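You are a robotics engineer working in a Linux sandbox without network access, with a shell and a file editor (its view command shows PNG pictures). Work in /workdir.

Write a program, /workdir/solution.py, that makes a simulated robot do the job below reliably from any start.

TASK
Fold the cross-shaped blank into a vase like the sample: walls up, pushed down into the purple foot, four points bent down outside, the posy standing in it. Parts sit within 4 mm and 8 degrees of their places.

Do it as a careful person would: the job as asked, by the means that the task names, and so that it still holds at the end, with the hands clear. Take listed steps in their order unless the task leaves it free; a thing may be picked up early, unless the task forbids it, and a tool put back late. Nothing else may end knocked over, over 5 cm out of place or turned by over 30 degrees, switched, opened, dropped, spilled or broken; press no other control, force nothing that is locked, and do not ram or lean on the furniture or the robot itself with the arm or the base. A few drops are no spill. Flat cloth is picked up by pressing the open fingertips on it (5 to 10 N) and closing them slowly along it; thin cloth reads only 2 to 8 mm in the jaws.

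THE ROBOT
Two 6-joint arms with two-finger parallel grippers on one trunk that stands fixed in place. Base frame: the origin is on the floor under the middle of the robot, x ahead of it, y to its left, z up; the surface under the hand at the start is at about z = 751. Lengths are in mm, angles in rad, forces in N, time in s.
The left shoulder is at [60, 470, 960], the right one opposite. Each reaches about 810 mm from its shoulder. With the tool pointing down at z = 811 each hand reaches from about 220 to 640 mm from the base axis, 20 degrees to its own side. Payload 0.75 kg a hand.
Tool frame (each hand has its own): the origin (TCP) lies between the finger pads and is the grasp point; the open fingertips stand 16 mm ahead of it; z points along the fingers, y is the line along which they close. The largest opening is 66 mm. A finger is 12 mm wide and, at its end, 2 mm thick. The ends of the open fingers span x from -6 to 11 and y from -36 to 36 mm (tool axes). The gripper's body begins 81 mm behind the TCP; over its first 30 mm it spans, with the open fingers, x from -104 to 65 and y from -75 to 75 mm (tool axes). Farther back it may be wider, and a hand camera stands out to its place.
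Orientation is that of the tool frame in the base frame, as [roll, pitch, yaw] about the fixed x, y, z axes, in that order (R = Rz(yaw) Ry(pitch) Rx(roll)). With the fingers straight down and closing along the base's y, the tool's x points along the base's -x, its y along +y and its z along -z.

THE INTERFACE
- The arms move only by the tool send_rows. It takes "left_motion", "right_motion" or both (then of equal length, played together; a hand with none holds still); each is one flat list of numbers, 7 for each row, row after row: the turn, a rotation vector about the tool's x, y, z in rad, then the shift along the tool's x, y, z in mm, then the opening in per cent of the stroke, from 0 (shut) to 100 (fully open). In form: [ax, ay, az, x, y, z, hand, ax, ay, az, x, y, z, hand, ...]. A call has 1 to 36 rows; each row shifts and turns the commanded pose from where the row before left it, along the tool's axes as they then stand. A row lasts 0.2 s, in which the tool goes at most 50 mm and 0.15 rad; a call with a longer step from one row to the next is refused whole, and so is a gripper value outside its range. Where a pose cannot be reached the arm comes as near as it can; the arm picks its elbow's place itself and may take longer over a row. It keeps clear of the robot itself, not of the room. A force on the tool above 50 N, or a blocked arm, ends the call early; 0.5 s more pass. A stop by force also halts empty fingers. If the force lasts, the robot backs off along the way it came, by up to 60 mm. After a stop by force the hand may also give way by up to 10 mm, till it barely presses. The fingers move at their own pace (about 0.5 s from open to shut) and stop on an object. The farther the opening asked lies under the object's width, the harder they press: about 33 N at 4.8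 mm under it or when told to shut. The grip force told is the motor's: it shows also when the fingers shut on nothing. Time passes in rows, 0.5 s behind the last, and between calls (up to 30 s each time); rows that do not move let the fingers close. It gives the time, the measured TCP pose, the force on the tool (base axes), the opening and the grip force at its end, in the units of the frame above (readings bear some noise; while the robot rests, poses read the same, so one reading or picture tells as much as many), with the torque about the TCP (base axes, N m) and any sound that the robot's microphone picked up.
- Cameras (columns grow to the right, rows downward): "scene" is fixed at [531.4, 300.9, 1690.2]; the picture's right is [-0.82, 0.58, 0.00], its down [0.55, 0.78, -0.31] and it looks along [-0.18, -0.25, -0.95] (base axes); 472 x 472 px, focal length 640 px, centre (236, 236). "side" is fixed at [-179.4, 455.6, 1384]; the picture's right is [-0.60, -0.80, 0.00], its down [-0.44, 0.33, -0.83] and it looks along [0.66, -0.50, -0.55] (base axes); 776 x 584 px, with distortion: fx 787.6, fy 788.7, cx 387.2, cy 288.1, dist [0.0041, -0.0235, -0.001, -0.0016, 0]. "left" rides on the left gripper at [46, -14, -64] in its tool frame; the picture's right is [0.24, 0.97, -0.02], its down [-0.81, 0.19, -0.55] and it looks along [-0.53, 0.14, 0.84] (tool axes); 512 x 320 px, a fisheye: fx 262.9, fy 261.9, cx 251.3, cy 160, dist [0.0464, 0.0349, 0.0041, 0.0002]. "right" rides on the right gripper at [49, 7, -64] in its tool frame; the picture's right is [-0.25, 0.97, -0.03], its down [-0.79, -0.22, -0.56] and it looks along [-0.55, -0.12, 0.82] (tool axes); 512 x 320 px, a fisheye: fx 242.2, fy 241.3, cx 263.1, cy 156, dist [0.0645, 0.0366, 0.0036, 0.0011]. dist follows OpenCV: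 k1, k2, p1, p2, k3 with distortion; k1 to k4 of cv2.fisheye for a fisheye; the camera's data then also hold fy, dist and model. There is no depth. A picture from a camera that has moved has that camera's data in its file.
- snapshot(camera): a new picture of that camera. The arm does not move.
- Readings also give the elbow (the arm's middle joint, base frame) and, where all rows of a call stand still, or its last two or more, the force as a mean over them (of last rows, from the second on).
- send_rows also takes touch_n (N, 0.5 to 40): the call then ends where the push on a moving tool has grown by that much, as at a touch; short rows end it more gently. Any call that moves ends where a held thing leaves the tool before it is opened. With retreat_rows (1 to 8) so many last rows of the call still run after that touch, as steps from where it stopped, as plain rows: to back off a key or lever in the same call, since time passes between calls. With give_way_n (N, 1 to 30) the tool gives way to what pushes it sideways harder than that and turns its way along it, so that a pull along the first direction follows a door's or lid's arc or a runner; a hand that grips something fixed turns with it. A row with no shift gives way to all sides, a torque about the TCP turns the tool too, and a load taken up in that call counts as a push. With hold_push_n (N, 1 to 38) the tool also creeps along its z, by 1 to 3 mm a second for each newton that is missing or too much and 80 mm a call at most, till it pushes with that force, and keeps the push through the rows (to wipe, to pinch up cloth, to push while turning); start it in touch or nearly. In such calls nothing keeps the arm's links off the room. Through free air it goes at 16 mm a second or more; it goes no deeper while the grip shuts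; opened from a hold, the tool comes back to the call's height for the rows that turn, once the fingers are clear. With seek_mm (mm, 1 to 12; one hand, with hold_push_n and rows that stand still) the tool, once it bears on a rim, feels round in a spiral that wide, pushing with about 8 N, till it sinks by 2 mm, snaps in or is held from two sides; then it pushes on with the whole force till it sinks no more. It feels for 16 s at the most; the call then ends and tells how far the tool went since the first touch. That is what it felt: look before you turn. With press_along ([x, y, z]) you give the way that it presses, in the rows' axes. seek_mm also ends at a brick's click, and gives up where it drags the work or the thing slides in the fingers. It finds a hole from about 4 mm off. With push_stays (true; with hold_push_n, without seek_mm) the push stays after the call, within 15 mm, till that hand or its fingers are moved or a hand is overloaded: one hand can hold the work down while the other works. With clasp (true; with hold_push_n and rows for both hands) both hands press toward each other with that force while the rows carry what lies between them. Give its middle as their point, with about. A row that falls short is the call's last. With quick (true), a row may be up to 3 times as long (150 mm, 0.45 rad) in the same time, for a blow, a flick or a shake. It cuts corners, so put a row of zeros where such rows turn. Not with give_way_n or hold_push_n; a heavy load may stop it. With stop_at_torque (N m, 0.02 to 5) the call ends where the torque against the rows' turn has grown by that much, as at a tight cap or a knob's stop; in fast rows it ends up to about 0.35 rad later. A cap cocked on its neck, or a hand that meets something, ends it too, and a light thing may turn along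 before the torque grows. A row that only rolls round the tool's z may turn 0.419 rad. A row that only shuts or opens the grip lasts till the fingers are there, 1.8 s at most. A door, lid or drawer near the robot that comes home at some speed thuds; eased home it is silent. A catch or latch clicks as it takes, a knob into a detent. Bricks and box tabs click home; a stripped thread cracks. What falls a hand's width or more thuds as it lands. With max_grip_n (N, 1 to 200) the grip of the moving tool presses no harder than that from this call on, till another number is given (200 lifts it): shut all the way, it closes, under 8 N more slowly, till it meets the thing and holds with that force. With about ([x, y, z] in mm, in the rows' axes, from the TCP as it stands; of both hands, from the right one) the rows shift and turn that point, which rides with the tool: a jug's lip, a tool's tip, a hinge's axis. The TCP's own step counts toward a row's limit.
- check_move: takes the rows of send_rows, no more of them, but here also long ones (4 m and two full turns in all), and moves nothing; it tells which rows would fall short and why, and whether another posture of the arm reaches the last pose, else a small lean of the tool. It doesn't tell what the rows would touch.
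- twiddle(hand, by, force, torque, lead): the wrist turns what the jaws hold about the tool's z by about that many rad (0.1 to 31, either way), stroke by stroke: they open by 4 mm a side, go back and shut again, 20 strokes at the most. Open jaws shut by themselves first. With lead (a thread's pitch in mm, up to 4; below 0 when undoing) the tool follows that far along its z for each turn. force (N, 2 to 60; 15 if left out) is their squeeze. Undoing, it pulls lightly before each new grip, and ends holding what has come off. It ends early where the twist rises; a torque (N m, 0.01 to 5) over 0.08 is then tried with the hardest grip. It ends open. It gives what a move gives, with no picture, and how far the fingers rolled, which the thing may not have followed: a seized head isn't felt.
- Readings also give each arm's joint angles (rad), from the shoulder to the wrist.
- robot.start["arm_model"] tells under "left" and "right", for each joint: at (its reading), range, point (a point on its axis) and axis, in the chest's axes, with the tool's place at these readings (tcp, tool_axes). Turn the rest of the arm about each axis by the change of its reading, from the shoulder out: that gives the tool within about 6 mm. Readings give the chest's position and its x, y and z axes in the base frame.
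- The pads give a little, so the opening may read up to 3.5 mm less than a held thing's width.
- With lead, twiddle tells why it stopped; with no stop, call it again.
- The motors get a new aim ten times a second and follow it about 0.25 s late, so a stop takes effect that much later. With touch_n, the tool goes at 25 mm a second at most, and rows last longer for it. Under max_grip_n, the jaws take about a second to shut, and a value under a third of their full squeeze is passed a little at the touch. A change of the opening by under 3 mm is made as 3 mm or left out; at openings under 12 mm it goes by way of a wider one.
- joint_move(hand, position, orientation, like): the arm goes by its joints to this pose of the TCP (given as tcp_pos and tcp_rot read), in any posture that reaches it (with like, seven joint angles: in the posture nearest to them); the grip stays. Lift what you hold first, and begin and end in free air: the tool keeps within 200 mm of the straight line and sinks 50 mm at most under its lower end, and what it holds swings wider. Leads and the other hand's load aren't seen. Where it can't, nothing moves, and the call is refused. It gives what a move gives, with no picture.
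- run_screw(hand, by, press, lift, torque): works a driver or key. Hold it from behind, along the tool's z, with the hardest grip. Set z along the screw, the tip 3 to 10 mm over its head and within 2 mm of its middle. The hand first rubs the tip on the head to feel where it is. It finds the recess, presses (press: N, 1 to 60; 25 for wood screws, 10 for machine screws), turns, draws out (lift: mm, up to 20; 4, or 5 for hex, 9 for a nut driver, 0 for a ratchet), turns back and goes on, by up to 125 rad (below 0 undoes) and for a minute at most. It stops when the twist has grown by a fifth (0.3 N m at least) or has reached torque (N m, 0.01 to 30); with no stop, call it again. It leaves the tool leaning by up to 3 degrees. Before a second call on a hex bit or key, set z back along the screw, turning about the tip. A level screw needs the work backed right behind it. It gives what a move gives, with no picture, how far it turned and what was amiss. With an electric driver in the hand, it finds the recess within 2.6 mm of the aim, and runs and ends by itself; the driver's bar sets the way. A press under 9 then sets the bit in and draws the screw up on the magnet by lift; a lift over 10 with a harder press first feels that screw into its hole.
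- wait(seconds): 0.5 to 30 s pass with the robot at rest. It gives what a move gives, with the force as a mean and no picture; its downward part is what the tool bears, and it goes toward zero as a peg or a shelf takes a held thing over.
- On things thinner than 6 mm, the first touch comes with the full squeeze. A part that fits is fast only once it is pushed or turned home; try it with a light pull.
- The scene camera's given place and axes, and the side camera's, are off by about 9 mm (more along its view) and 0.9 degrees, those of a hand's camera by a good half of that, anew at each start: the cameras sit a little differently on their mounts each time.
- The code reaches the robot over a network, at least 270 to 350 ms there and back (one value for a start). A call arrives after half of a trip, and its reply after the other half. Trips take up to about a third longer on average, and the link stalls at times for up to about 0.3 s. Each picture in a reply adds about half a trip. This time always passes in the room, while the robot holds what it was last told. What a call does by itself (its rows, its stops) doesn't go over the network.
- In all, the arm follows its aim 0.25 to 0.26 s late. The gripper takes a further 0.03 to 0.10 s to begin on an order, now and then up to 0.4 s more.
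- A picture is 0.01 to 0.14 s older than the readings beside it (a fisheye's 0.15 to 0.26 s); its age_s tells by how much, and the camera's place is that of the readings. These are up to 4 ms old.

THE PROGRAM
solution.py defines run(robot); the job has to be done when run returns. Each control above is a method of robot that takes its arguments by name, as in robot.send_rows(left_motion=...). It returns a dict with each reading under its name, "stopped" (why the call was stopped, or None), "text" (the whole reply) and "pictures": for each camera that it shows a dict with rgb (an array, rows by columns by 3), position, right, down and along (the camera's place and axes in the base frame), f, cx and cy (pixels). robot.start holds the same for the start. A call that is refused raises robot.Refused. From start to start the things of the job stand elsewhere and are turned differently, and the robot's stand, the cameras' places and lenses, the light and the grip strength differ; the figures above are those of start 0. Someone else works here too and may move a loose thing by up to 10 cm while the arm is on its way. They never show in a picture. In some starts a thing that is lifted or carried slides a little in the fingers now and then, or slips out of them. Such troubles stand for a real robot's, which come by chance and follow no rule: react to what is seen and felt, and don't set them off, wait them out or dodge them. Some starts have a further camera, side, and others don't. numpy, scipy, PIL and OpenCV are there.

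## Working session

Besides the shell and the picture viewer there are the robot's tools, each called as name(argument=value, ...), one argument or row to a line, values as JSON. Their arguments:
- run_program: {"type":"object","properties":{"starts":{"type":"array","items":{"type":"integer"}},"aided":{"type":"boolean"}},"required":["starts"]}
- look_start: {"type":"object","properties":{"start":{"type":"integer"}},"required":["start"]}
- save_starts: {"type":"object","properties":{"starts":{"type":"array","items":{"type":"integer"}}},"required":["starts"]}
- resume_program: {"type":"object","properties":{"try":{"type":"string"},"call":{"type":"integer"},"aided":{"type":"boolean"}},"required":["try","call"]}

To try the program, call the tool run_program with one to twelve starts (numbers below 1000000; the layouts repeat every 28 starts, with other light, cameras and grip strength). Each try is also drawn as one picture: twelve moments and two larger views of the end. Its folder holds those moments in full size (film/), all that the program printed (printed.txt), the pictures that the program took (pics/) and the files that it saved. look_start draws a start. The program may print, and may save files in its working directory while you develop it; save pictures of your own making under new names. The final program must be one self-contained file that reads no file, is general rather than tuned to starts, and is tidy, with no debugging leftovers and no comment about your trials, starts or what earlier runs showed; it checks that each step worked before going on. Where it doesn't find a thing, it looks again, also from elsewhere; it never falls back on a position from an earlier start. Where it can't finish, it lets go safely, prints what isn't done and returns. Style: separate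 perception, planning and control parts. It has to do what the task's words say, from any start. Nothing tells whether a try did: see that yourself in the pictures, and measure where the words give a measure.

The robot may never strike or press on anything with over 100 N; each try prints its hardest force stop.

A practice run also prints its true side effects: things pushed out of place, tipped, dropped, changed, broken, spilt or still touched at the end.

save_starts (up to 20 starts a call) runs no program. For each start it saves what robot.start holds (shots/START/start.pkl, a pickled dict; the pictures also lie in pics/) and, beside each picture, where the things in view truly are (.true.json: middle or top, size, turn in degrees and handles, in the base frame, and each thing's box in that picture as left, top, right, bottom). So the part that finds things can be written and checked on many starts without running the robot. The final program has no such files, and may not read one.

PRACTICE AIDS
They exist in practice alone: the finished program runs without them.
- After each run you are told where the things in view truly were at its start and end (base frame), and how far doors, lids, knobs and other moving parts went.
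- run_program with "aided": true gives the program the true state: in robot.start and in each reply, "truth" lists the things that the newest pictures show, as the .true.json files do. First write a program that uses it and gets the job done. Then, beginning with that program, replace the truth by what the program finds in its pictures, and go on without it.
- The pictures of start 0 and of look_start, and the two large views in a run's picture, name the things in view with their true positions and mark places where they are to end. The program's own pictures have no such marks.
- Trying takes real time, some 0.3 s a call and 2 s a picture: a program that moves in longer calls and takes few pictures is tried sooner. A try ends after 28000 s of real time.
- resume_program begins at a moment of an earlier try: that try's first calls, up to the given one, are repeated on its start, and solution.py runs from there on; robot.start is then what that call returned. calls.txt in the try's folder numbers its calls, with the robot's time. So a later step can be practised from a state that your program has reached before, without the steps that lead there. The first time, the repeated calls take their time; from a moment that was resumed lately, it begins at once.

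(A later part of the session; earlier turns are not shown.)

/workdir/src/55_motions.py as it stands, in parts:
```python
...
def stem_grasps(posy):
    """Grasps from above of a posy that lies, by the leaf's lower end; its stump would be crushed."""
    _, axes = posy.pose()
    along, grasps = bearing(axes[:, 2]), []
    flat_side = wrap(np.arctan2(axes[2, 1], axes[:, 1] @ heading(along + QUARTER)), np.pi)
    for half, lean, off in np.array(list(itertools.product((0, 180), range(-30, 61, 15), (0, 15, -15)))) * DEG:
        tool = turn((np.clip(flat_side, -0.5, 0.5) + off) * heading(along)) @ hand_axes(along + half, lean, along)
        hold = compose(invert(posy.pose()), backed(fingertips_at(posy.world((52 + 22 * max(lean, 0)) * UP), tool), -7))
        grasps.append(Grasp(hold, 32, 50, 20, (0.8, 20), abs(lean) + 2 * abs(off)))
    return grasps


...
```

run_program(
  starts=[43,46,47,51,52,53,83,29],
)

```text
start 43: the program ran to its end; ended at 904 s after 359 calls; force stops 0; side effects: none; picture: runs/031_start43/film.png
truly, at the start (base frame, mm): purple vase foot middle [440.0, -58.0, 781.0], turned -92.0 degrees; blossom vase blank middle [419.0, 126.0, 793.0], turned -84.0 degrees; paper posy middle [349.0, -157.0, 848.0], turned -155.0 degrees; blossom vase blank front wall middle [356.0, 119.0, 793.0], turned to -0.1 degrees (shut 90.0, open 0.0); blossom vase blank front point middle [309.0, 114.0, 793.0], turned to -0.0 degrees (shut -122.0, open 0.0); blossom vase blank left wall middle [412.0, 189.0, 793.0], turned to -0.2 degrees (shut 90.0, open 0.0); blossom vase blank right wall middle [426.0, 63.0, 793.0], turned to -0.2 degrees (shut 90.0, open 0.0); blossom vase blank left point middle [407.0, 237.0, 793.0], turned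 to -0.0 degrees (shut -122.0, open 0.0); blossom vase blank right point middle [431.0, 16.0, 793.0], turned to -0.0 degrees (shut -122.0, open 0.0); blossom vase blank back wall middle [482.0, 133.0, 793.0], turned to -0.1 degrees (shut 90.0, open 0.0); blossom vase blank back point middle [529.0, 138.0, 793.0], turned to -0.0 degrees (shut -122.0, open 0.0); folding board middle [401.0, -19.0, 773.0], turned -96.0 degrees; sample vase middle [429.0, -268.0, 860.0], turned -96.0 degrees; crumpled green paper ball middle [602.0, 201.0, 767.0], turned -66.0 degrees; cotton swab middle [658.0, 77.0, 790.0], turned -114.0 degrees; cotton swab middle [660.0, 77.0, 790.0], turned 4.0 degrees
truly, at the end (base frame, mm): purple vase foot middle [383.0, -53.0, 781.0], turned -82.0 degrees; blossom vase blank middle [383.0, -53.0, 767.0], turned -172.0 degrees; paper posy middle [384.0, -45.0, 853.0], turned -177.0 degrees; sample vase middle [429.0, -268.0, 860.0], turned -96.0 degrees; wooden plaque middle [583.0, -475.0, 756.0], turned -142.0 degrees
truly, parts that move: blossom vase blank front wall turns from 90 (shut) to 0 (open) degrees: -0.1 at the start, -0.9 to 103.1 on the way, 88.2 at the end; blossom vase blank front point turns from -122 (shut) to 0 (open) degrees: -0 at the start, -178 to -0 on the way, -107.3 at the end; blossom vase blank left wall turns from 90 (shut) to 0 (open) degrees: -0.2 at the start, -1.2 to 106.7 on the way, 88.6 at the end; blossom vase blank right wall turns from 90 (shut) to 0 (open) degrees: -0.2 at the start, -2 to 103.6 on the way, 88.6 at the end; blossom vase blank left point turns from -122 (shut) to 0 (open) degrees: -0 at the start, -178 to -0 on the way, -107.4 at the end; blossom vase blank right point turns from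 -122 (shut) to 0 (open) degrees: -0 at the start, -178 to -0 on the way, -107.6 at the end; blossom vase blank back wall turns from 90 (shut) to 0 (open) degrees: -0.1 at the start, -0.7 to 104.1 on the way, 89.1 at the end; blossom vase blank back point turns from -122 (shut) to 0 (open) degrees: -0 at the start, -178 to -0 on the way, -107.4 at the end
The vase is finished.

start 46: the program ran to its end; ended at 952 s after 376 calls; force stops 0; side effects: none; picture: runs/031_start46/film.png
truly, at the start (base frame, mm): purple vase foot middle [441.0, -20.0, 772.0], turned -157.0 degrees; blossom vase blank middle [369.0, 124.0, 784.0], turned 104.0 degrees; paper posy middle [314.0, -185.0, 840.0], turned -111.0 degrees; blossom vase blank back wall middle [308.0, 109.0, 784.0], turned to -0.1 degrees (shut 90.0, open 0.0); blossom vase blank right wall middle [354.0, 185.0, 784.0], turned to -0.2 degrees (shut 90.0, open 0.0); blossom vase blank back point middle [262.0, 97.0, 784.0], turned to -0.0 degrees (shut -122.0, open 0.0); sample vase middle [400.0, -273.0, 851.0], turned -92.0 degrees; blossom vase blank left wall middle [384.0, 62.0, 784.0], turned to -0.2 degrees (shut 90.0, open 0.0); blossom vase blank right point middle [343.0, 232.0, 784.0], turned to -0.0 degrees (shut -122.0, open 0.0); blossom vase blank left point middle [396.0, 16.0, 784.0], turned to -0.0 degrees (shut -122.0, open 0.0); blossom vase blank front wall middle [431.0, 139.0, 784.0], turned to -0.1 degrees (shut 90.0, open 0.0); folding board middle [358.0, -26.0, 765.0], turned -92.0 degrees; blossom vase blank front point middle [477.0, 150.0, 784.0], turned to -0.0 degrees (shut -122.0, open 0.0); crumpled green paper ball middle [521.0, 175.0, 760.0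], turned -126.0 degrees; lilac blossom paper middle [635.0, -96.0, 747.0], its own corners [[669.0, -21.0, 746.0], [673.0, -171.0, 746.0], [673.0, -171.0, 746.0], [669.0, -21.0, 746.0]], 51% lying open; bone folder middle [557.0, -352.0, 749.0], turned 19.0 degrees
truly, at the end (base frame, mm): purple vase foot middle [391.0, -58.0, 772.0], turned -172.0 degrees; blossom vase blank middle [392.0, -59.0, 758.0], turned 8.0 degrees; paper posy middle [386.0, -59.0, 845.0], turned -86.0 degrees; sample vase middle [400.0, -273.0, 851.0], turned -92.0 degrees; wooden plaque middle [550.0, -518.0, 748.0], turned -82.0 degrees; bone folder middle [557.0, -352.0, 749.0], turned 19.0 degrees
truly, parts that move: blossom vase blank back wall turns from 90 (shut) to 0 (open) degrees: -0.1 at the start, -0.4 to 105.6 on the way, 87.5 at the end; blossom vase blank right wall turns from 90 (shut) to 0 (open) degrees: -0.2 at the start, -0.7 to 107 on the way, 89.9 at the end; blossom vase blank back point turns from -122 (shut) to 0 (open) degrees: -0 at the start, -178 to -0 on the way, -107.3 at the end; blossom vase blank left wall turns from 90 (shut) to 0 (open) degrees: -0.2 at the start, -1 to 106.4 on the way, 87.3 at the end; blossom vase blank right point turns from -122 (shut) to 0 (open) degrees: -0 at the start, -178 to -0 on the way, -107.4 at the end; blossom vase blank left point turns from -122 (shut) to 0 (open) degrees: -0 at the start, -178 to -0 on the way, -107.5 at the end; blossom vase blank front wall turns from 90 (shut) to 0 (open) degrees: -0.1 at the start, -0.4 to 105.8 on the way, 89.7 at the end; blossom vase blank front point turns from -122 (shut) to 0 (open) degrees: -0 at the start, -178 to -0 on the way, -107.4 at the end
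The vase is finished.

start 47: the program ran to its end; ended at 926 s after 364 calls; force stops 0; side effects: none; picture: runs/031_start47/film.png
truly, at the start (base frame, mm): purple vase foot middle [496.0, -31.0, 771.0], turned -62.0 degrees; blossom vase blank middle [381.0, 140.0, 783.0], turned 87.0 degrees; paper posy middle [348.0, -129.0, 839.0], turned -71.0 degrees; blossom vase blank right wall middle [384.0, 203.0, 783.0], turned to -0.2 degrees (shut 90.0, open 0.0); blossom vase blank right point middle [387.0, 251.0, 783.0], turned to -0.0 degrees (shut -122.0, open 0.0); blossom vase blank back wall middle [318.0, 144.0, 783.0], turned to -0.1 degrees (shut 90.0, open 0.0); blossom vase blank front wall middle [444.0, 137.0, 783.0], turned to -0.1 degrees (shut 90.0, open 0.0); blossom vase blank left wall middle [377.0, 77.0, 783.0], turned to -0.2 degrees (shut 90.0, open 0.0); blossom vase blank back point middle [270.0, 147.0, 783.0], turned to -0.0 degrees (shut -122.0, open 0.0); blossom vase blank front point middle [492.0, 134.0, 783.0], turned to -0.0 degrees (shut -122.0, open 0.0); blossom vase blank left point middle [374.0, 30.0, 783.0], turned to -0.0 degrees (shut -122.0, open 0.0); crumpled green paper ball middle [544.0, 142.0, 758.0], turned -39.0 degrees; folding board middle [395.0, -11.0, 764.0], turned -85.0 degrees; sample vase middle [467.0, -251.0, 850.0], turned -85.0 degrees; cotton swab middle [657.0, 89.0, 780.0], turned -128.0 degrees; cotton swab middle [659.0, 88.0, 780.0], turned -9.0 degrees
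truly, at the end (base frame, mm): purple vase foot middle [384.0, -60.0, 771.0], turned -78.0 degrees; blossom vase blank middle [385.0, -59.0, 757.0], turned -168.0 degrees; paper posy middle [378.0, -62.0, 844.0], turned -78.0 degrees; sample vase middle [467.0, -251.0, 850.0], turned -85.0 degrees; wooden plaque middle [578.0, -513.0, 747.0], turned -115.0 degrees
truly, parts that move: blossom vase blank right wall turns from 90 (shut) to 0 (open) degrees: -0.2 at the start, -0.2 to 106.5 on the way, 87.4 at the end; blossom vase blank right point turns from -122 (shut) to 0 (open) degrees: -0 at the start, -178 to -0 on the way, -107.4 at the end; blossom vase blank back wall turns from 90 (shut) to 0 (open) degrees: -0.1 at the start, -1.3 to 104.1 on the way, 88 at the end; blossom vase blank front wall turns from 90 (shut) to 0 (open) degrees: -0.1 at the start, -0.8 to 107.6 on the way, 89.3 at the end; blossom vase blank left wall turns from 90 (shut) to 0 (open) degrees: -0.2 at the start, -1.5 to 108.4 on the way, 89.9 at the end; blossom vase blank back point turns from -122 (shut) to 0 (open) degrees: -0 at the start, -178 to -0 on the way, -107.4 at the end; blossom vase blank front point turns from -122 (shut) to 0 (open) degrees: -0 at the start, -178 to -0 on the way, -107.4 at the end; blossom vase blank left point turns from -122 (shut) to 0 (open) degrees: -0 at the start, -178 to -0 on the way, -107.4 at the end
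The vase is finished.

start 51: the program ran to its end; ended at 920 s after 363 calls; force stops 0; side effects: none; picture: runs/031_start51/film.png
truly, at the start (base frame, mm): purple vase foot middle [422.0, -34.0, 767.0], turned 35.0 degrees; blossom vase blank middle [338.0, 170.0, 779.0], turned -96.0 degrees; paper posy middle [338.0, -126.0, 835.0], turned -60.0 degrees; blossom vase blank front wall middle [276.0, 177.0, 779.0], turned to -0.1 degrees (shut 90.0, open 0.0); blossom vase blank right wall middle [332.0, 108.0, 779.0], turned to -0.1 degrees (shut 90.0, open 0.0); blossom vase blank back wall middle [401.0, 164.0, 779.0], turned to -0.1 degrees (shut 90.0, open 0.0); blossom vase blank left wall middle [345.0, 233.0, 779.0], turned to -0.2 degrees (shut 90.0, open 0.0); blossom vase blank front point middle [228.0, 182.0, 779.0], turned to -0.0 degrees (shut -122.0, open 0.0); blossom vase blank right point middle [327.0, 60.0, 779.0], turned to -0.0 degrees (shut -122.0, open 0.0); blossom vase blank back point middle [449.0, 159.0, 779.0], turned to -0.0 degrees (shut -122.0, open 0.0); blossom vase blank left point middle [350.0, 281.0, 779.0], turned to -0.0 degrees (shut -122.0, open 0.0); folding board middle [357.0, 18.0, 760.0], turned -82.0 degrees; sample vase middle [441.0, -218.0, 846.0], turned -82.0 degrees; crumpled green paper ball middle [487.0, 325.0, 754.0], turned -75.0 degrees; red paper vase middle [639.0, 202.0, 763.0], turned -37.0 degrees
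truly, at the end (base frame, mm): purple vase foot middle [370.0, 42.0, 767.0], turned 18.0 degrees; blossom vase blank middle [370.0, 42.0, 753.0], turned 18.0 degrees; paper posy middle [366.0, 41.0, 840.0], turned -69.0 degrees; crumpled green paper ball middle [487.0, 325.0, 754.0], turned -75.0 degrees; red origami paper middle [536.0, 449.0, 741.0], its own corners [[450.0, 511.0, 741.0], [475.0, 363.0, 744.0], [623.0, 387.0, 741.0], [598.0, 535.0, 744.0]], 100% lying open; sample vase middle [441.0, -218.0, 846.0], turned -82.0 degrees; green origami paper middle [522.0, 653.0, 741.0], its own corners [[446.0, 728.0, 744.0], [447.0, 578.0, 741.0], [597.0, 579.0, 744.0], [596.0, 729.0, 741.0]], 100% lying open; wooden plaque middle [563.0, -562.0, 743.0], turned -67.0 degrees
truly, parts that move: blossom vase blank front wall turns from 90 (shut) to 0 (open) degrees: -0.1 at the start, -0.1 to 105.2 on the way, 88.9 at the end; blossom vase blank right wall turns from 90 (shut) to 0 (open) degrees: -0.1 at the start, -1.7 to 106.2 on the way, 88.1 at the end; blossom vase blank back wall turns from 90 (shut) to 0 (open) degrees: -0.1 at the start, -0.5 to 108 on the way, 88.4 at the end; blossom vase blank left wall turns from 90 (shut) to 0 (open) degrees: -0.2 at the start, -0.4 to 105.2 on the way, 89.2 at the end; blossom vase blank front point turns from -122 (shut) to 0 (open) degrees: -0 at the start, -178 to -0 on the way, -107.4 at the end; blossom vase blank right point turns from -122 (shut) to 0 (open) degrees: -0 at the start, -178 to -0 on the way, -107.5 at the end; blossom vase blank back point turns from -122 (shut) to 0 (open) degrees: -0 at the start, -178 to -0 on the way, -107.4 at the end; blossom vase blank left point turns from -122 (shut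) to 0 (open) degrees: -0 at the start, -178 to -0 on the way, -107.5 at the end
The vase is finished.

start 52: the program ran to its end; ended at 898 s after 359 calls; force stops 0; side effects: none; picture: runs/031_start52/film.png
truly, at the start (base frame, mm): purple vase foot middle [334.0, -35.0, 767.0], turned 145.0 degrees; blossom vase blank middle [333.0, 141.0, 779.0], turned 111.0 degrees; paper posy middle [337.0, -160.0, 834.0], turned -151.0 degrees; sample vase middle [438.0, -243.0, 846.0], turned -82.0 degrees; blossom vase blank back wall middle [275.0, 118.0, 779.0], turned to -0.1 degrees (shut 90.0, open 0.0); blossom vase blank right wall middle [311.0, 200.0, 779.0], turned to -0.2 degrees (shut 90.0, open 0.0); blossom vase blank left wall middle [356.0, 82.0, 779.0], turned to -0.2 degrees (shut 90.0, open 0.0); blossom vase blank front wall middle [392.0, 163.0, 779.0], turned to -0.1 degrees (shut 90.0, open 0.0); blossom vase blank back point middle [230.0, 101.0, 779.0], turned to -0.0 degrees (shut -122.0, open 0.0); blossom vase blank right point middle [294.0, 245.0, 779.0], turned to -0.0 degrees (shut -122.0, open 0.0); blossom vase blank front point middle [437.0, 180.0, 779.0], turned to -0.0 degrees (shut -122.0, open 0.0); blossom vase blank left point middle [373.0, 37.0, 779.0], turned to -0.0 degrees (shut -122.0, open 0.0); bone folder middle [536.0, -328.0, 744.0], turned 177.0 degrees; folding board middle [352.0, -8.0, 759.0], turned -82.0 degrees; wooden plaque middle [525.0, -446.0, 742.0], turned -79.0 degrees; cotton swab middle [607.0, 151.0, 780.0], turned -108.0 degrees
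truly, at the end (base frame, mm): purple vase foot middle [332.0, -40.0, 767.0], turned 129.0 degrees; blossom vase blank middle [332.0, -40.0, 753.0], turned -141.0 degrees; paper posy middle [328.0, -35.0, 840.0], turned -142.0 degrees; sample vase middle [438.0, -244.0, 846.0], turned -82.0 degrees; wooden plaque middle [525.0, -446.0, 742.0], turned -79.0 degrees; red origami paper middle [534.0, 426.0, 741.0], its own corners [[449.0, 490.0, 741.0], [471.0, 342.0, 744.0], [619.0, 363.0, 741.0], [598.0, 511.0, 744.0]], 100% lying open; crumpled green paper ball middle [527.0, 317.0, 753.0], turned -108.0 degrees; green origami paper middle [524.0, 631.0, 741.0], its own corners [[451.0, 707.0, 744.0], [448.0, 557.0, 741.0], [598.0, 555.0, 744.0], [601.0, 705.0, 741.0]], 100% lying open; bone folder middle [536.0, -328.0, 744.0], turned 177.0 degrees
truly, parts that move: blossom vase blank back wall turns from 90 (shut) to 0 (open) degrees: -0.1 at the start, -0.1 to 107.1 on the way, 88.1 at the end; blossom vase blank right wall turns from 90 (shut) to 0 (open) degrees: -0.2 at the start, -0.8 to 108.1 on the way, 88.7 at the end; blossom vase blank left wall turns from 90 (shut) to 0 (open) degrees: -0.2 at the start, -0.8 to 106.8 on the way, 88.5 at the end; blossom vase blank front wall turns from 90 (shut) to 0 (open) degrees: -0.1 at the start, -0.5 to 106.9 on the way, 89.1 at the end; blossom vase blank back point turns from -122 (shut) to 0 (open) degrees: -0 at the start, -178 to -0 on the way, -107.4 at the end; blossom vase blank right point turns from -122 (shut) to 0 (open) degrees: -0 at the start, -178 to -0 on the way, -107.6 at the end; blossom vase blank front point turns from -122 (shut) to 0 (open) degrees: -0 at the start, -178 to -0 on the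 way, -107.4 at the end; blossom vase blank left point turns from -122 (shut) to 0 (open) degrees: -0 at the start, -178 to -0 on the way, -107.4 at the end
The vase is finished.

start 53: the program ran to its end; ended at 893 s after 351 calls; force stops 0; side effects: none; picture: runs/031_start53/film.png
truly, at the start (base frame, mm): purple vase foot middle [432.0, -33.0, 771.0], turned -98.0 degrees; blossom vase blank middle [377.0, 153.0, 783.0], turned -67.0 degrees; paper posy middle [367.0, -152.0, 838.0], turned -155.0 degrees; blossom vase blank front wall middle [319.0, 128.0, 783.0], turned to -0.1 degrees (shut 90.0, open 0.0); blossom vase blank front point middle [275.0, 109.0, 783.0], turned to -0.0 degrees (shut -122.0, open 0.0); blossom vase blank left wall middle [352.0, 211.0, 783.0], turned to -0.2 degrees (shut 90.0, open 0.0); blossom vase blank right wall middle [402.0, 95.0, 783.0], turned to -0.2 degrees (shut 90.0, open 0.0); blossom vase blank left point middle [333.0, 255.0, 782.0], turned to -0.0 degrees (shut -122.0, open 0.0); blossom vase blank back wall middle [435.0, 178.0, 783.0], turned to -0.1 degrees (shut 90.0, open 0.0); blossom vase blank right point middle [421.0, 51.0, 782.0], turned to -0.0 degrees (shut -122.0, open 0.0); blossom vase blank back point middle [479.0, 197.0, 783.0], turned to -0.0 degrees (shut -122.0, open 0.0); sample vase middle [458.0, -239.0, 850.0], turned -85.0 degrees; folding board middle [387.0, 1.0, 763.0], turned -85.0 degrees; crumpled green paper ball middle [564.0, 275.0, 758.0], turned -87.0 degrees; red paper vase middle [628.0, 165.0, 766.0], turned -90.0 degrees; yellow paper flower middle [706.0, 174.0, 800.0], turned -133.0 degrees
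truly, at the end (base frame, mm): purple vase foot middle [320.0, -1.0, 771.0], turned -82.0 degrees; blossom vase blank middle [320.0, -1.0, 757.0], turned -172.0 degrees; paper posy middle [317.0, 5.0, 843.0], turned -172.0 degrees; sample vase middle [458.0, -239.0, 850.0], turned -85.0 degrees; wooden plaque middle [568.0, -507.0, 746.0], turned -135.0 degrees; red origami paper middle [552.0, 419.0, 744.0], its own corners [[465.0, 480.0, 744.0], [491.0, 332.0, 748.0], [638.0, 358.0, 744.0], [612.0, 506.0, 748.0]], 100% lying open
truly, parts that move: blossom vase blank front wall turns from 90 (shut) to 0 (open) degrees: -0.1 at the start, -0.7 to 107.8 on the way, 89.1 at the end; blossom vase blank front point turns from -122 (shut) to 0 (open) degrees: -0 at the start, -178 to -0 on the way, -107.4 at the end; blossom vase blank left wall turns from 90 (shut) to 0 (open) degrees: -0.2 at the start, -0.2 to 106 on the way, 88.3 at the end; blossom vase blank right wall turns from 90 (shut) to 0 (open) degrees: -0.2 at the start, -0.8 to 104.9 on the way, 89 at the end; blossom vase blank left point turns from -122 (shut) to 0 (open) degrees: -0 at the start, -178 to -0 on the way, -107.5 at the end; blossom vase blank back wall turns from 90 (shut) to 0 (open) degrees: -0.1 at the start, -0.9 to 106.3 on the way, 88.2 at the end; blossom vase blank right point turns from -122 (shut) to 0 (open) degrees: -0 at the start, -178 to -0 on the way, -107.4 at the end; blossom vase blank back point turns from -122 (shut) to 0 (open) degrees: -0 at the start, -178 to -0 on the way, -107.5 at the end
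The vase is finished.

start 83: the program ran to its end; ended at 1194 s after 444 calls; force stops 0; side effects: none; picture: runs/031_start83/film.png
truly, at the start (base frame, mm): purple vase foot middle [320.0, -67.0, 780.0], turned 4.0 degrees; blossom vase blank middle [381.0, 153.0, 792.0], turned 66.0 degrees; paper posy middle [582.0, -28.0, 782.0], turned 68.0 degrees; blossom vase blank right wall middle [407.0, 210.0, 792.0], turned to -0.1 degrees (shut 90.0, open 0.0); blossom vase blank back wall middle [323.0, 179.0, 792.0], turned to -0.1 degrees (shut 90.0, open 0.0); blossom vase blank right point middle [426.0, 254.0, 792.0], turned to -0.0 degrees (shut -122.0, open 0.0); blossom vase blank back point middle [280.0, 198.0, 792.0], turned to -0.0 degrees (shut -122.0, open 0.0); blossom vase blank front wall middle [438.0, 127.0, 792.0], turned to -0.1 degrees (shut 90.0, open 0.0); sample vase middle [406.0, -244.0, 859.0], turned -95.0 degrees; blossom vase blank left wall middle [355.0, 95.0, 792.0], turned to -0.2 degrees (shut 90.0, open 0.0); blossom vase blank left point middle [335.0, 51.0, 792.0], turned to -0.0 degrees (shut -122.0, open 0.0); folding board middle [374.0, 5.0, 772.0], turned -95.0 degrees; blossom vase blank front point middle [482.0, 107.0, 792.0], turned to -0.0 degrees (shut -122.0, open 0.0); crumpled green paper ball middle [558.0, 110.0, 767.0], turned -80.0 degrees; red origami paper middle [615.0, 298.0, 754.0], its own corners [[543.0, 376.0, 754.0], [537.0, 226.0, 757.0], [686.0, 219.0, 754.0], [693.0, 369.0, 757.0]], 100% lying open; lilac blossom paper middle [618.0, -166.0, 755.0], its own corners [[662.0, -95.0, 754.0], [645.0, -244.0, 754.0], [645.0, -244.0, 754.0], [662.0, -95.0, 754.0]], 51%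 lying open
truly, at the end (base frame, mm): purple vase foot middle [328.0, -65.0, 780.0], turned 3.0 degrees; blossom vase blank middle [328.0, -65.0, 766.0], turned 3.0 degrees; paper posy middle [591.0, -9.0, 782.0], turned 68.0 degrees; wooden plaque middle [458.0, -567.0, 755.0], turned -95.0 degrees; sample vase middle [406.0, -244.0, 859.0], turned -95.0 degrees; bone folder middle [569.0, -472.0, 756.0], turned 9.0 degrees; ink pad lid middle [524.0, -685.0, 769.0], turned to -0.0 degrees (shut 0.0, open 120.0); blossom vase blank front point middle [330.0, -104.0, 837.0], turned to -107.7 degrees (shut -122.0, open 0.0)
truly, parts that move: blossom vase blank right wall turns from 90 (shut) to 0 (open) degrees: -0.1 at the start, -0.6 to 104.7 on the way, 89.8 at the end; blossom vase blank back wall turns from 90 (shut) to 0 (open) degrees: -0.1 at the start, -0.7 to 107.1 on the way, 88.4 at the end; blossom vase blank right point turns from -122 (shut) to 0 (open) degrees: -0 at the start, -178 to 1.4 on the way, -107.5 at the end; blossom vase blank back point turns from -122 (shut) to 0 (open) degrees: -0 at the start, -178 to -0 on the way, -107.3 at the end; blossom vase blank front wall turns from 90 (shut) to 0 (open) degrees: -0.1 at the start, -0.9 to 105.4 on the way, 88.9 at the end; blossom vase blank left wall turns from 90 (shut) to 0 (open) degrees: -0.2 at the start, -1 to 105.7 on the way, 87.5 at the end; blossom vase blank left point turns from -122 (shut) to 0 (open) degrees: -0 at the start, -178 to -0 on the way, -107.5 at the end; blossom vase blank front point turns from -122 (shut) to 0 (open) degrees: -0 at the start, -178 to -0 on the way, -107.7 at the end
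Setback: the fingers missed the posy.
Setback: the fingers missed the posy.
Setback: the fingers missed the posy.
Setback: the fingers missed the posy.
Setback: the fingers missed the posy.
Setback: the fingers missed the posy.
Setback: no room could be made.
Setback: no room could be made.
Setback: no room could be made.
Setback: no room could be made.
Setback: no room could be made.
Setback: no room could be made.
Setback: no room could be made.
Setback: no room could be made.
Setback: no room could be made.
Setback: neither arm has a free way to the posy.
Setback: neither arm has a free way to the posy.
Setback: neither arm has a free way to the posy.
Setback: neither arm has a free way to the posy.
Setback: neither arm has a free way to the posy.
Not done: posy standing in the vase.

start 29: the program ran to its end; ended at 922 s after 362 calls; force stops 0; side effects: none; picture: runs/031_start29/film.png
truly, at the start (base frame, mm): purple vase foot middle [478.0, -87.0, 766.0], turned -172.0 degrees; blossom vase blank middle [351.0, 160.0, 779.0], turned -86.0 degrees; paper posy middle [330.0, -130.0, 834.0], turned -37.0 degrees; sample vase middle [429.0, -229.0, 846.0], turned -87.0 degrees; blossom vase blank front wall middle [288.0, 156.0, 779.0], turned to -0.1 degrees (shut 90.0, open 0.0); blossom vase blank front point middle [240.0, 152.0, 779.0], turned to -0.0 degrees (shut -122.0, open 0.0); blossom vase blank right wall middle [356.0, 98.0, 779.0], turned to -0.2 degrees (shut 90.0, open 0.0); blossom vase blank right point middle [359.0, 50.0, 779.0], turned to -0.0 degrees (shut -122.0, open 0.0); blossom vase blank left wall middle [347.0, 223.0, 779.0], turned to -0.2 degrees (shut 90.0, open 0.0); blossom vase blank back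 wall middle [414.0, 165.0, 779.0], turned to -0.1 degrees (shut 90.0, open 0.0); folding board middle [364.0, 12.0, 759.0], turned -87.0 degrees; blossom vase blank left point middle [343.0, 271.0, 779.0], turned to -0.0 degrees (shut -122.0, open 0.0); blossom vase blank back point middle [462.0, 169.0, 779.0], turned to -0.0 degrees (shut -122.0, open 0.0); crumpled green paper ball middle [548.0, 215.0, 753.0], turned -39.0 degrees
truly, at the end (base frame, mm): purple vase foot middle [350.0, -32.0, 767.0], turned -172.0 degrees; blossom vase blank middle [351.0, -32.0, 753.0], turned 8.0 degrees; paper posy middle [345.0, -31.0, 840.0], turned -91.0 degrees; sample vase middle [429.0, -229.0, 846.0], turned -87.0 degrees; wooden plaque middle [522.0, -633.0, 742.0], turned -37.0 degrees; wooden plaque middle [570.0, -490.0, 742.0], turned -72.0 degrees
truly, parts that move: blossom vase blank front wall turns from 90 (shut) to 0 (open) degrees: -0.1 at the start, -0.8 to 103 on the way, 88.5 at the end; blossom vase blank front point turns from -122 (shut) to 0 (open) degrees: -0 at the start, -178 to -0 on the way, -107.4 at the end; blossom vase blank right wall turns from 90 (shut) to 0 (open) degrees: -0.2 at the start, -1.3 to 104 on the way, 89.4 at the end; blossom vase blank right point turns from -122 (shut) to 0 (open) degrees: -0 at the start, -178 to -0 on the way, -107.4 at the end; blossom vase blank left wall turns from 90 (shut) to 0 (open) degrees: -0.2 at the start, -0.6 to 105.7 on the way, 87.8 at the end; blossom vase blank back wall turns from 90 (shut) to 0 (open) degrees: -0.1 at the start, -0.3 to 105.9 on the way, 88.7 at the end; blossom vase blank left point turns from -122 (shut) to 0 (open) degrees: -0 at the start, -178 to -0 on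 the way, -107.5 at the end; blossom vase blank back point turns from -122 (shut) to 0 (open) degrees: -0 at the start, -178 to -0 on the way, -107.3 at the end
The vase is finished.
```

```bash
cd /workdir && grep -v CAL runs/031_start83/notes.txt | grep -n -i "posy\|AT\|shut\|SETB" | cut -c1-150 | tail -60; for s in 43 46 47 51 52 53 29; do grep -h "MOVED\|LOST\|SETB\|calview\|cpu" runs/031_start$s/notes.txt | cut -c1-140; done
```

```text
9:[52] AT left Fold [-2, 39, 96, -55, 83, 48]
10:[54] shut 0.0 33.1
14:[75] AT left Fold [1, 29, 116, -65, 71, 54]
15:[77] shut 0.2 30.4
19:[97] AT left Fold [1, 29, 116, -65, 71, 53]
20:[99] shut 0.0 33.2
24:[118] AT left Fold [1, 28, 118, -66, 70, 54]
25:[120] shut 0.0 32.1
29:[139] AT left Carry [-18, 11, 111, -35, 57, 8]
30:[144] shut 0.0 33.1
34:[168] AT right Press [57, 29, 73, 0, 78, 51]
36:[187] shut 0.0 26.1
39:[204] AT right Bend [57, 31, 75, 0, 74, 51]
40:[211] shut 1.9 32.9
43:[224] AT right Bend [56, 30, 77, 0, 74, 140]
44:[231] shut 1.7 33.0
47:[244] AT right Bend [56, 31, 74, 0, 75, -39]
48:[250] shut 1.9 33.4
51:[263] AT right Bend [57, 30, 76, 0, 74, -127]
52:[268] shut 1.7 33.4
55:[285] AT right Carry [46, 46, 72, -26, 25, 84]
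56:[289] shut 20.2 17.7
57:[289] SETBACK the fingers missed the posy
58:[300] #24 loc 0.79 posy [501.2, 4.6, 777.8] y17 t84.2
59:[305] AT right Carry [52, 49, 72, 116, -31, -60]
60:[308] shut 21.2 20.0
61:[308] SETBACK the fingers missed the posy
62:[321] #25 loc 0.82 posy [501.8, 6.3, 778.0] y20 t84.1
63:[326] AT right Carry [46, 48, 68, -22, 29, 76]
64:[330] shut 20.4 19.8
65:[330] SETBACK the fingers missed the posy
66:[343] #26 loc 0.82 posy [503.6, 8.9, 777.9] y19 t84.1
67:[348] AT right Carry [47, 48, 68, -24, 28, 80]
68:[356] shut 20.6 17.5
69:[356] SETBACK the fingers missed the posy
70:[360] MOVED posy [503.6, 8.9, 777.9] y19 t84.1
71:[360] #27 loc 0.78 posy [506.1, 12.4, 776.6] y16 t83.8
72:[368] #28 loc 0.81 posy [506.0, 13.3, 778.2] y19 t84.1
73:[373] AT right Carry [47, 50, 64, -21, 30, 76]
74:[375] shut 20.2 19.2
75:[375] SETBACK the fingers missed the posy
76:[388] #29 loc 0.81 posy [508.6, 17.9, 778.1] y18 t84.0
77:[393] AT right Carry [47, 50, 63, -22, 31, 79]
78:[399] shut 20.2 19.6
79:[399] SETBACK the fingers missed the posy
80:[412] #30 loc 0.81 posy [510.4, 23.5, 778.1] y18 t84.0
81:[412] SETBACK no room could be made
82:[417] SETBACK no room could be made
83:[420] SETBACK no room could be made
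84:[422] SETBACK no room could be made
85:[424] SETBACK no room could be made
86:[426] SETBACK no room could be made
87:[428] SETBACK no room could be made
88:[430] SETBACK no room could be made
89:[432] SETBACK no room could be made
90:[434] SETBACK neither arm has a free way to the posy
91:[436] SETBACK neither arm has a free way to the posy
92:[438] SETBACK neither arm has a free way to the posy
93:[440] SETBACK neither arm has a free way to the posy
94:[442] SETBACK neither arm has a free way to the posy
[359] cpu 55
[376] cpu 55
[364] cpu 55
[41] calview left 0.61
[363] cpu 55
[359] cpu 55
[351] cpu 56
[362] cpu 58
```

```bash
cd /workdir && sed -n '/^class Posy/,/^class Sample/p' src/30_shapes.py; sed -n '/^class Thing/,/^class Board/p' src/30_shapes.py
```

```text
class Posy(Shape):
    """The posy; its origin is the middle of its underside and its y is across the flat leaf."""

    NAME, COLOUR = "posy", "green"
    MIDDLE, VIEW_DISTANCE = 85 * UP, 235.0
    SPREAD = (30, 30, 2.5, 15 * DEG, 2 * DEG, 2 * DEG)
    RADIUS, HEIGHT = 23.1, 172.0
    STUMP = Solid(ring(18, 0), ring(RADIUS, 7.5), ring(RADIUS, 35.3))
    LEAF = Solid(grid([-8.1, 8.1], [-2.5, 2.5], [105, 150]), grid([-0.4, 0.4], [-2.5, 2.5], [HEIGHT]))
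    SOLIDS = (STUMP, LEAF)
    FLOWERS = np.array([[-29.5, 18.2, 120], [1.6, -32.2, 113], [29.1, 17.8, 120.5]])

    @property
    def lies(self):
        return self.lean > 30 * DEG

    def spots(self):
        leaf = grid([0], [0], np.linspace(60, 160, 6))
        flowers = self.FLOWERS[:, None] + ring(7, 0, 3)
        return [("green", np.vstack([spots_in(self.STUMP.corners), leaf])),
                ("pink", flowers[0]), ("yellow", np.vstack(flowers[1:]))]

    def hull(self):
        return np.vstack([self.STUMP.corners, self.LEAF.corners, *(self.FLOWERS[:, None] + ring(19, -8, 6))])

    def stances(self):
        lying = [(rot_y(-84 * DEG) @ rot_z(-bearing(flower)), self.RADIUS) for flower in self.FLOWERS]
        return super().stances() + lying


class Sample(Shape):
```

```bash
cd /workdir && cat ed.py && sed -i 's/Grasp(hold, 32, 50, 20, (0.8, 20), abs(lean)/Grasp(hold, 34, 50, 20, (0.8, 28), abs(lean)/' src/55_motions.py && grep -n "Grasp(hold" src/55_motions.py; for s in 43 46 47 51 52 53 29 83; do echo $s $(grep -h " cal [fpb][ol][osa][tyn]" runs/031_start$s/notes.txt | cut -d' ' -f3-8); done
```

```text
import re
def sub(f,a,b,n=1):
    import glob
    f=glob.glob(f'/workdir/src/{f}*')[0];s=open(f).read()
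    assert s.count(a)>=1 and (n!=1 or s.count(a)==1),(f,a[:60],s.count(a));open(f,'w').write(s.replace(a,b))
def between(f,a,b,new):
    import glob
    f=glob.glob(f'/workdir/src/{f}*')[0];s=open(f).read();i=s.index(a);j=s.index(b,i+1) if b else len(s);open(f,'w').write(s[:i]+new+s[j:])
54:        grasps.append(Grasp(hold, 34, 50, 20, (0.8, 28), abs(lean) + 2 * abs(off)))
43 blank [416.4, 131.9, 792.7] y7 t0.1 foot [438.4, -53.1, 762.8] y-182 t0.6 posy [350.3, -157.7, 763.2] y-154 t0.2
46 blank [382.2, 118.9, 784.6] y13 t0.2 foot [452.0, -26.3, 754.0] y-158 t0.5 posy [327.7, -191.8, 754.6] y-110 t0.2
47 blank [379.7, 144.2, 782.6] y-3 t0.1 foot [495.2, -27.4, 752.1] y-152 t1.0 posy [353.6, -123.6, 752.4] y-73 t0.1
51 blank [338.1, 172.0, 778.1] y-5 t0.2 foot [423.6, -31.8, 747.8] y-145 t0.4 posy [346.3, -121.9, 748.0] y-62 t0.2
52 blank [332.8, 145.3, 780.5] y21 t0.2 foot [334.1, -30.8, 750.9] y-125 t0.1 posy [341.0, -161.7, 750.7] y-148 t0.1
53 blank [377.2, 150.8, 784.8] y22 t0.2 foot [429.0, -36.6, 754.9] y-99 t0.4 posy [363.8, -160.4, 754.9] y-153 t0.2
29 blank [358.0, 164.7, 780.3] y5 t0.0 foot [482.4, -82.5, 749.3] y-172 t13.5 posy [342.2, -121.8, 750.1] y-37 t0.1
83 blank [379.7, 159.8, 793.1] y-23 t0.1 foot [323.9, -60.9, 763.0] y-175 t0.4 posy [501.4, 3.4, 777.0] y19 t84.0
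```

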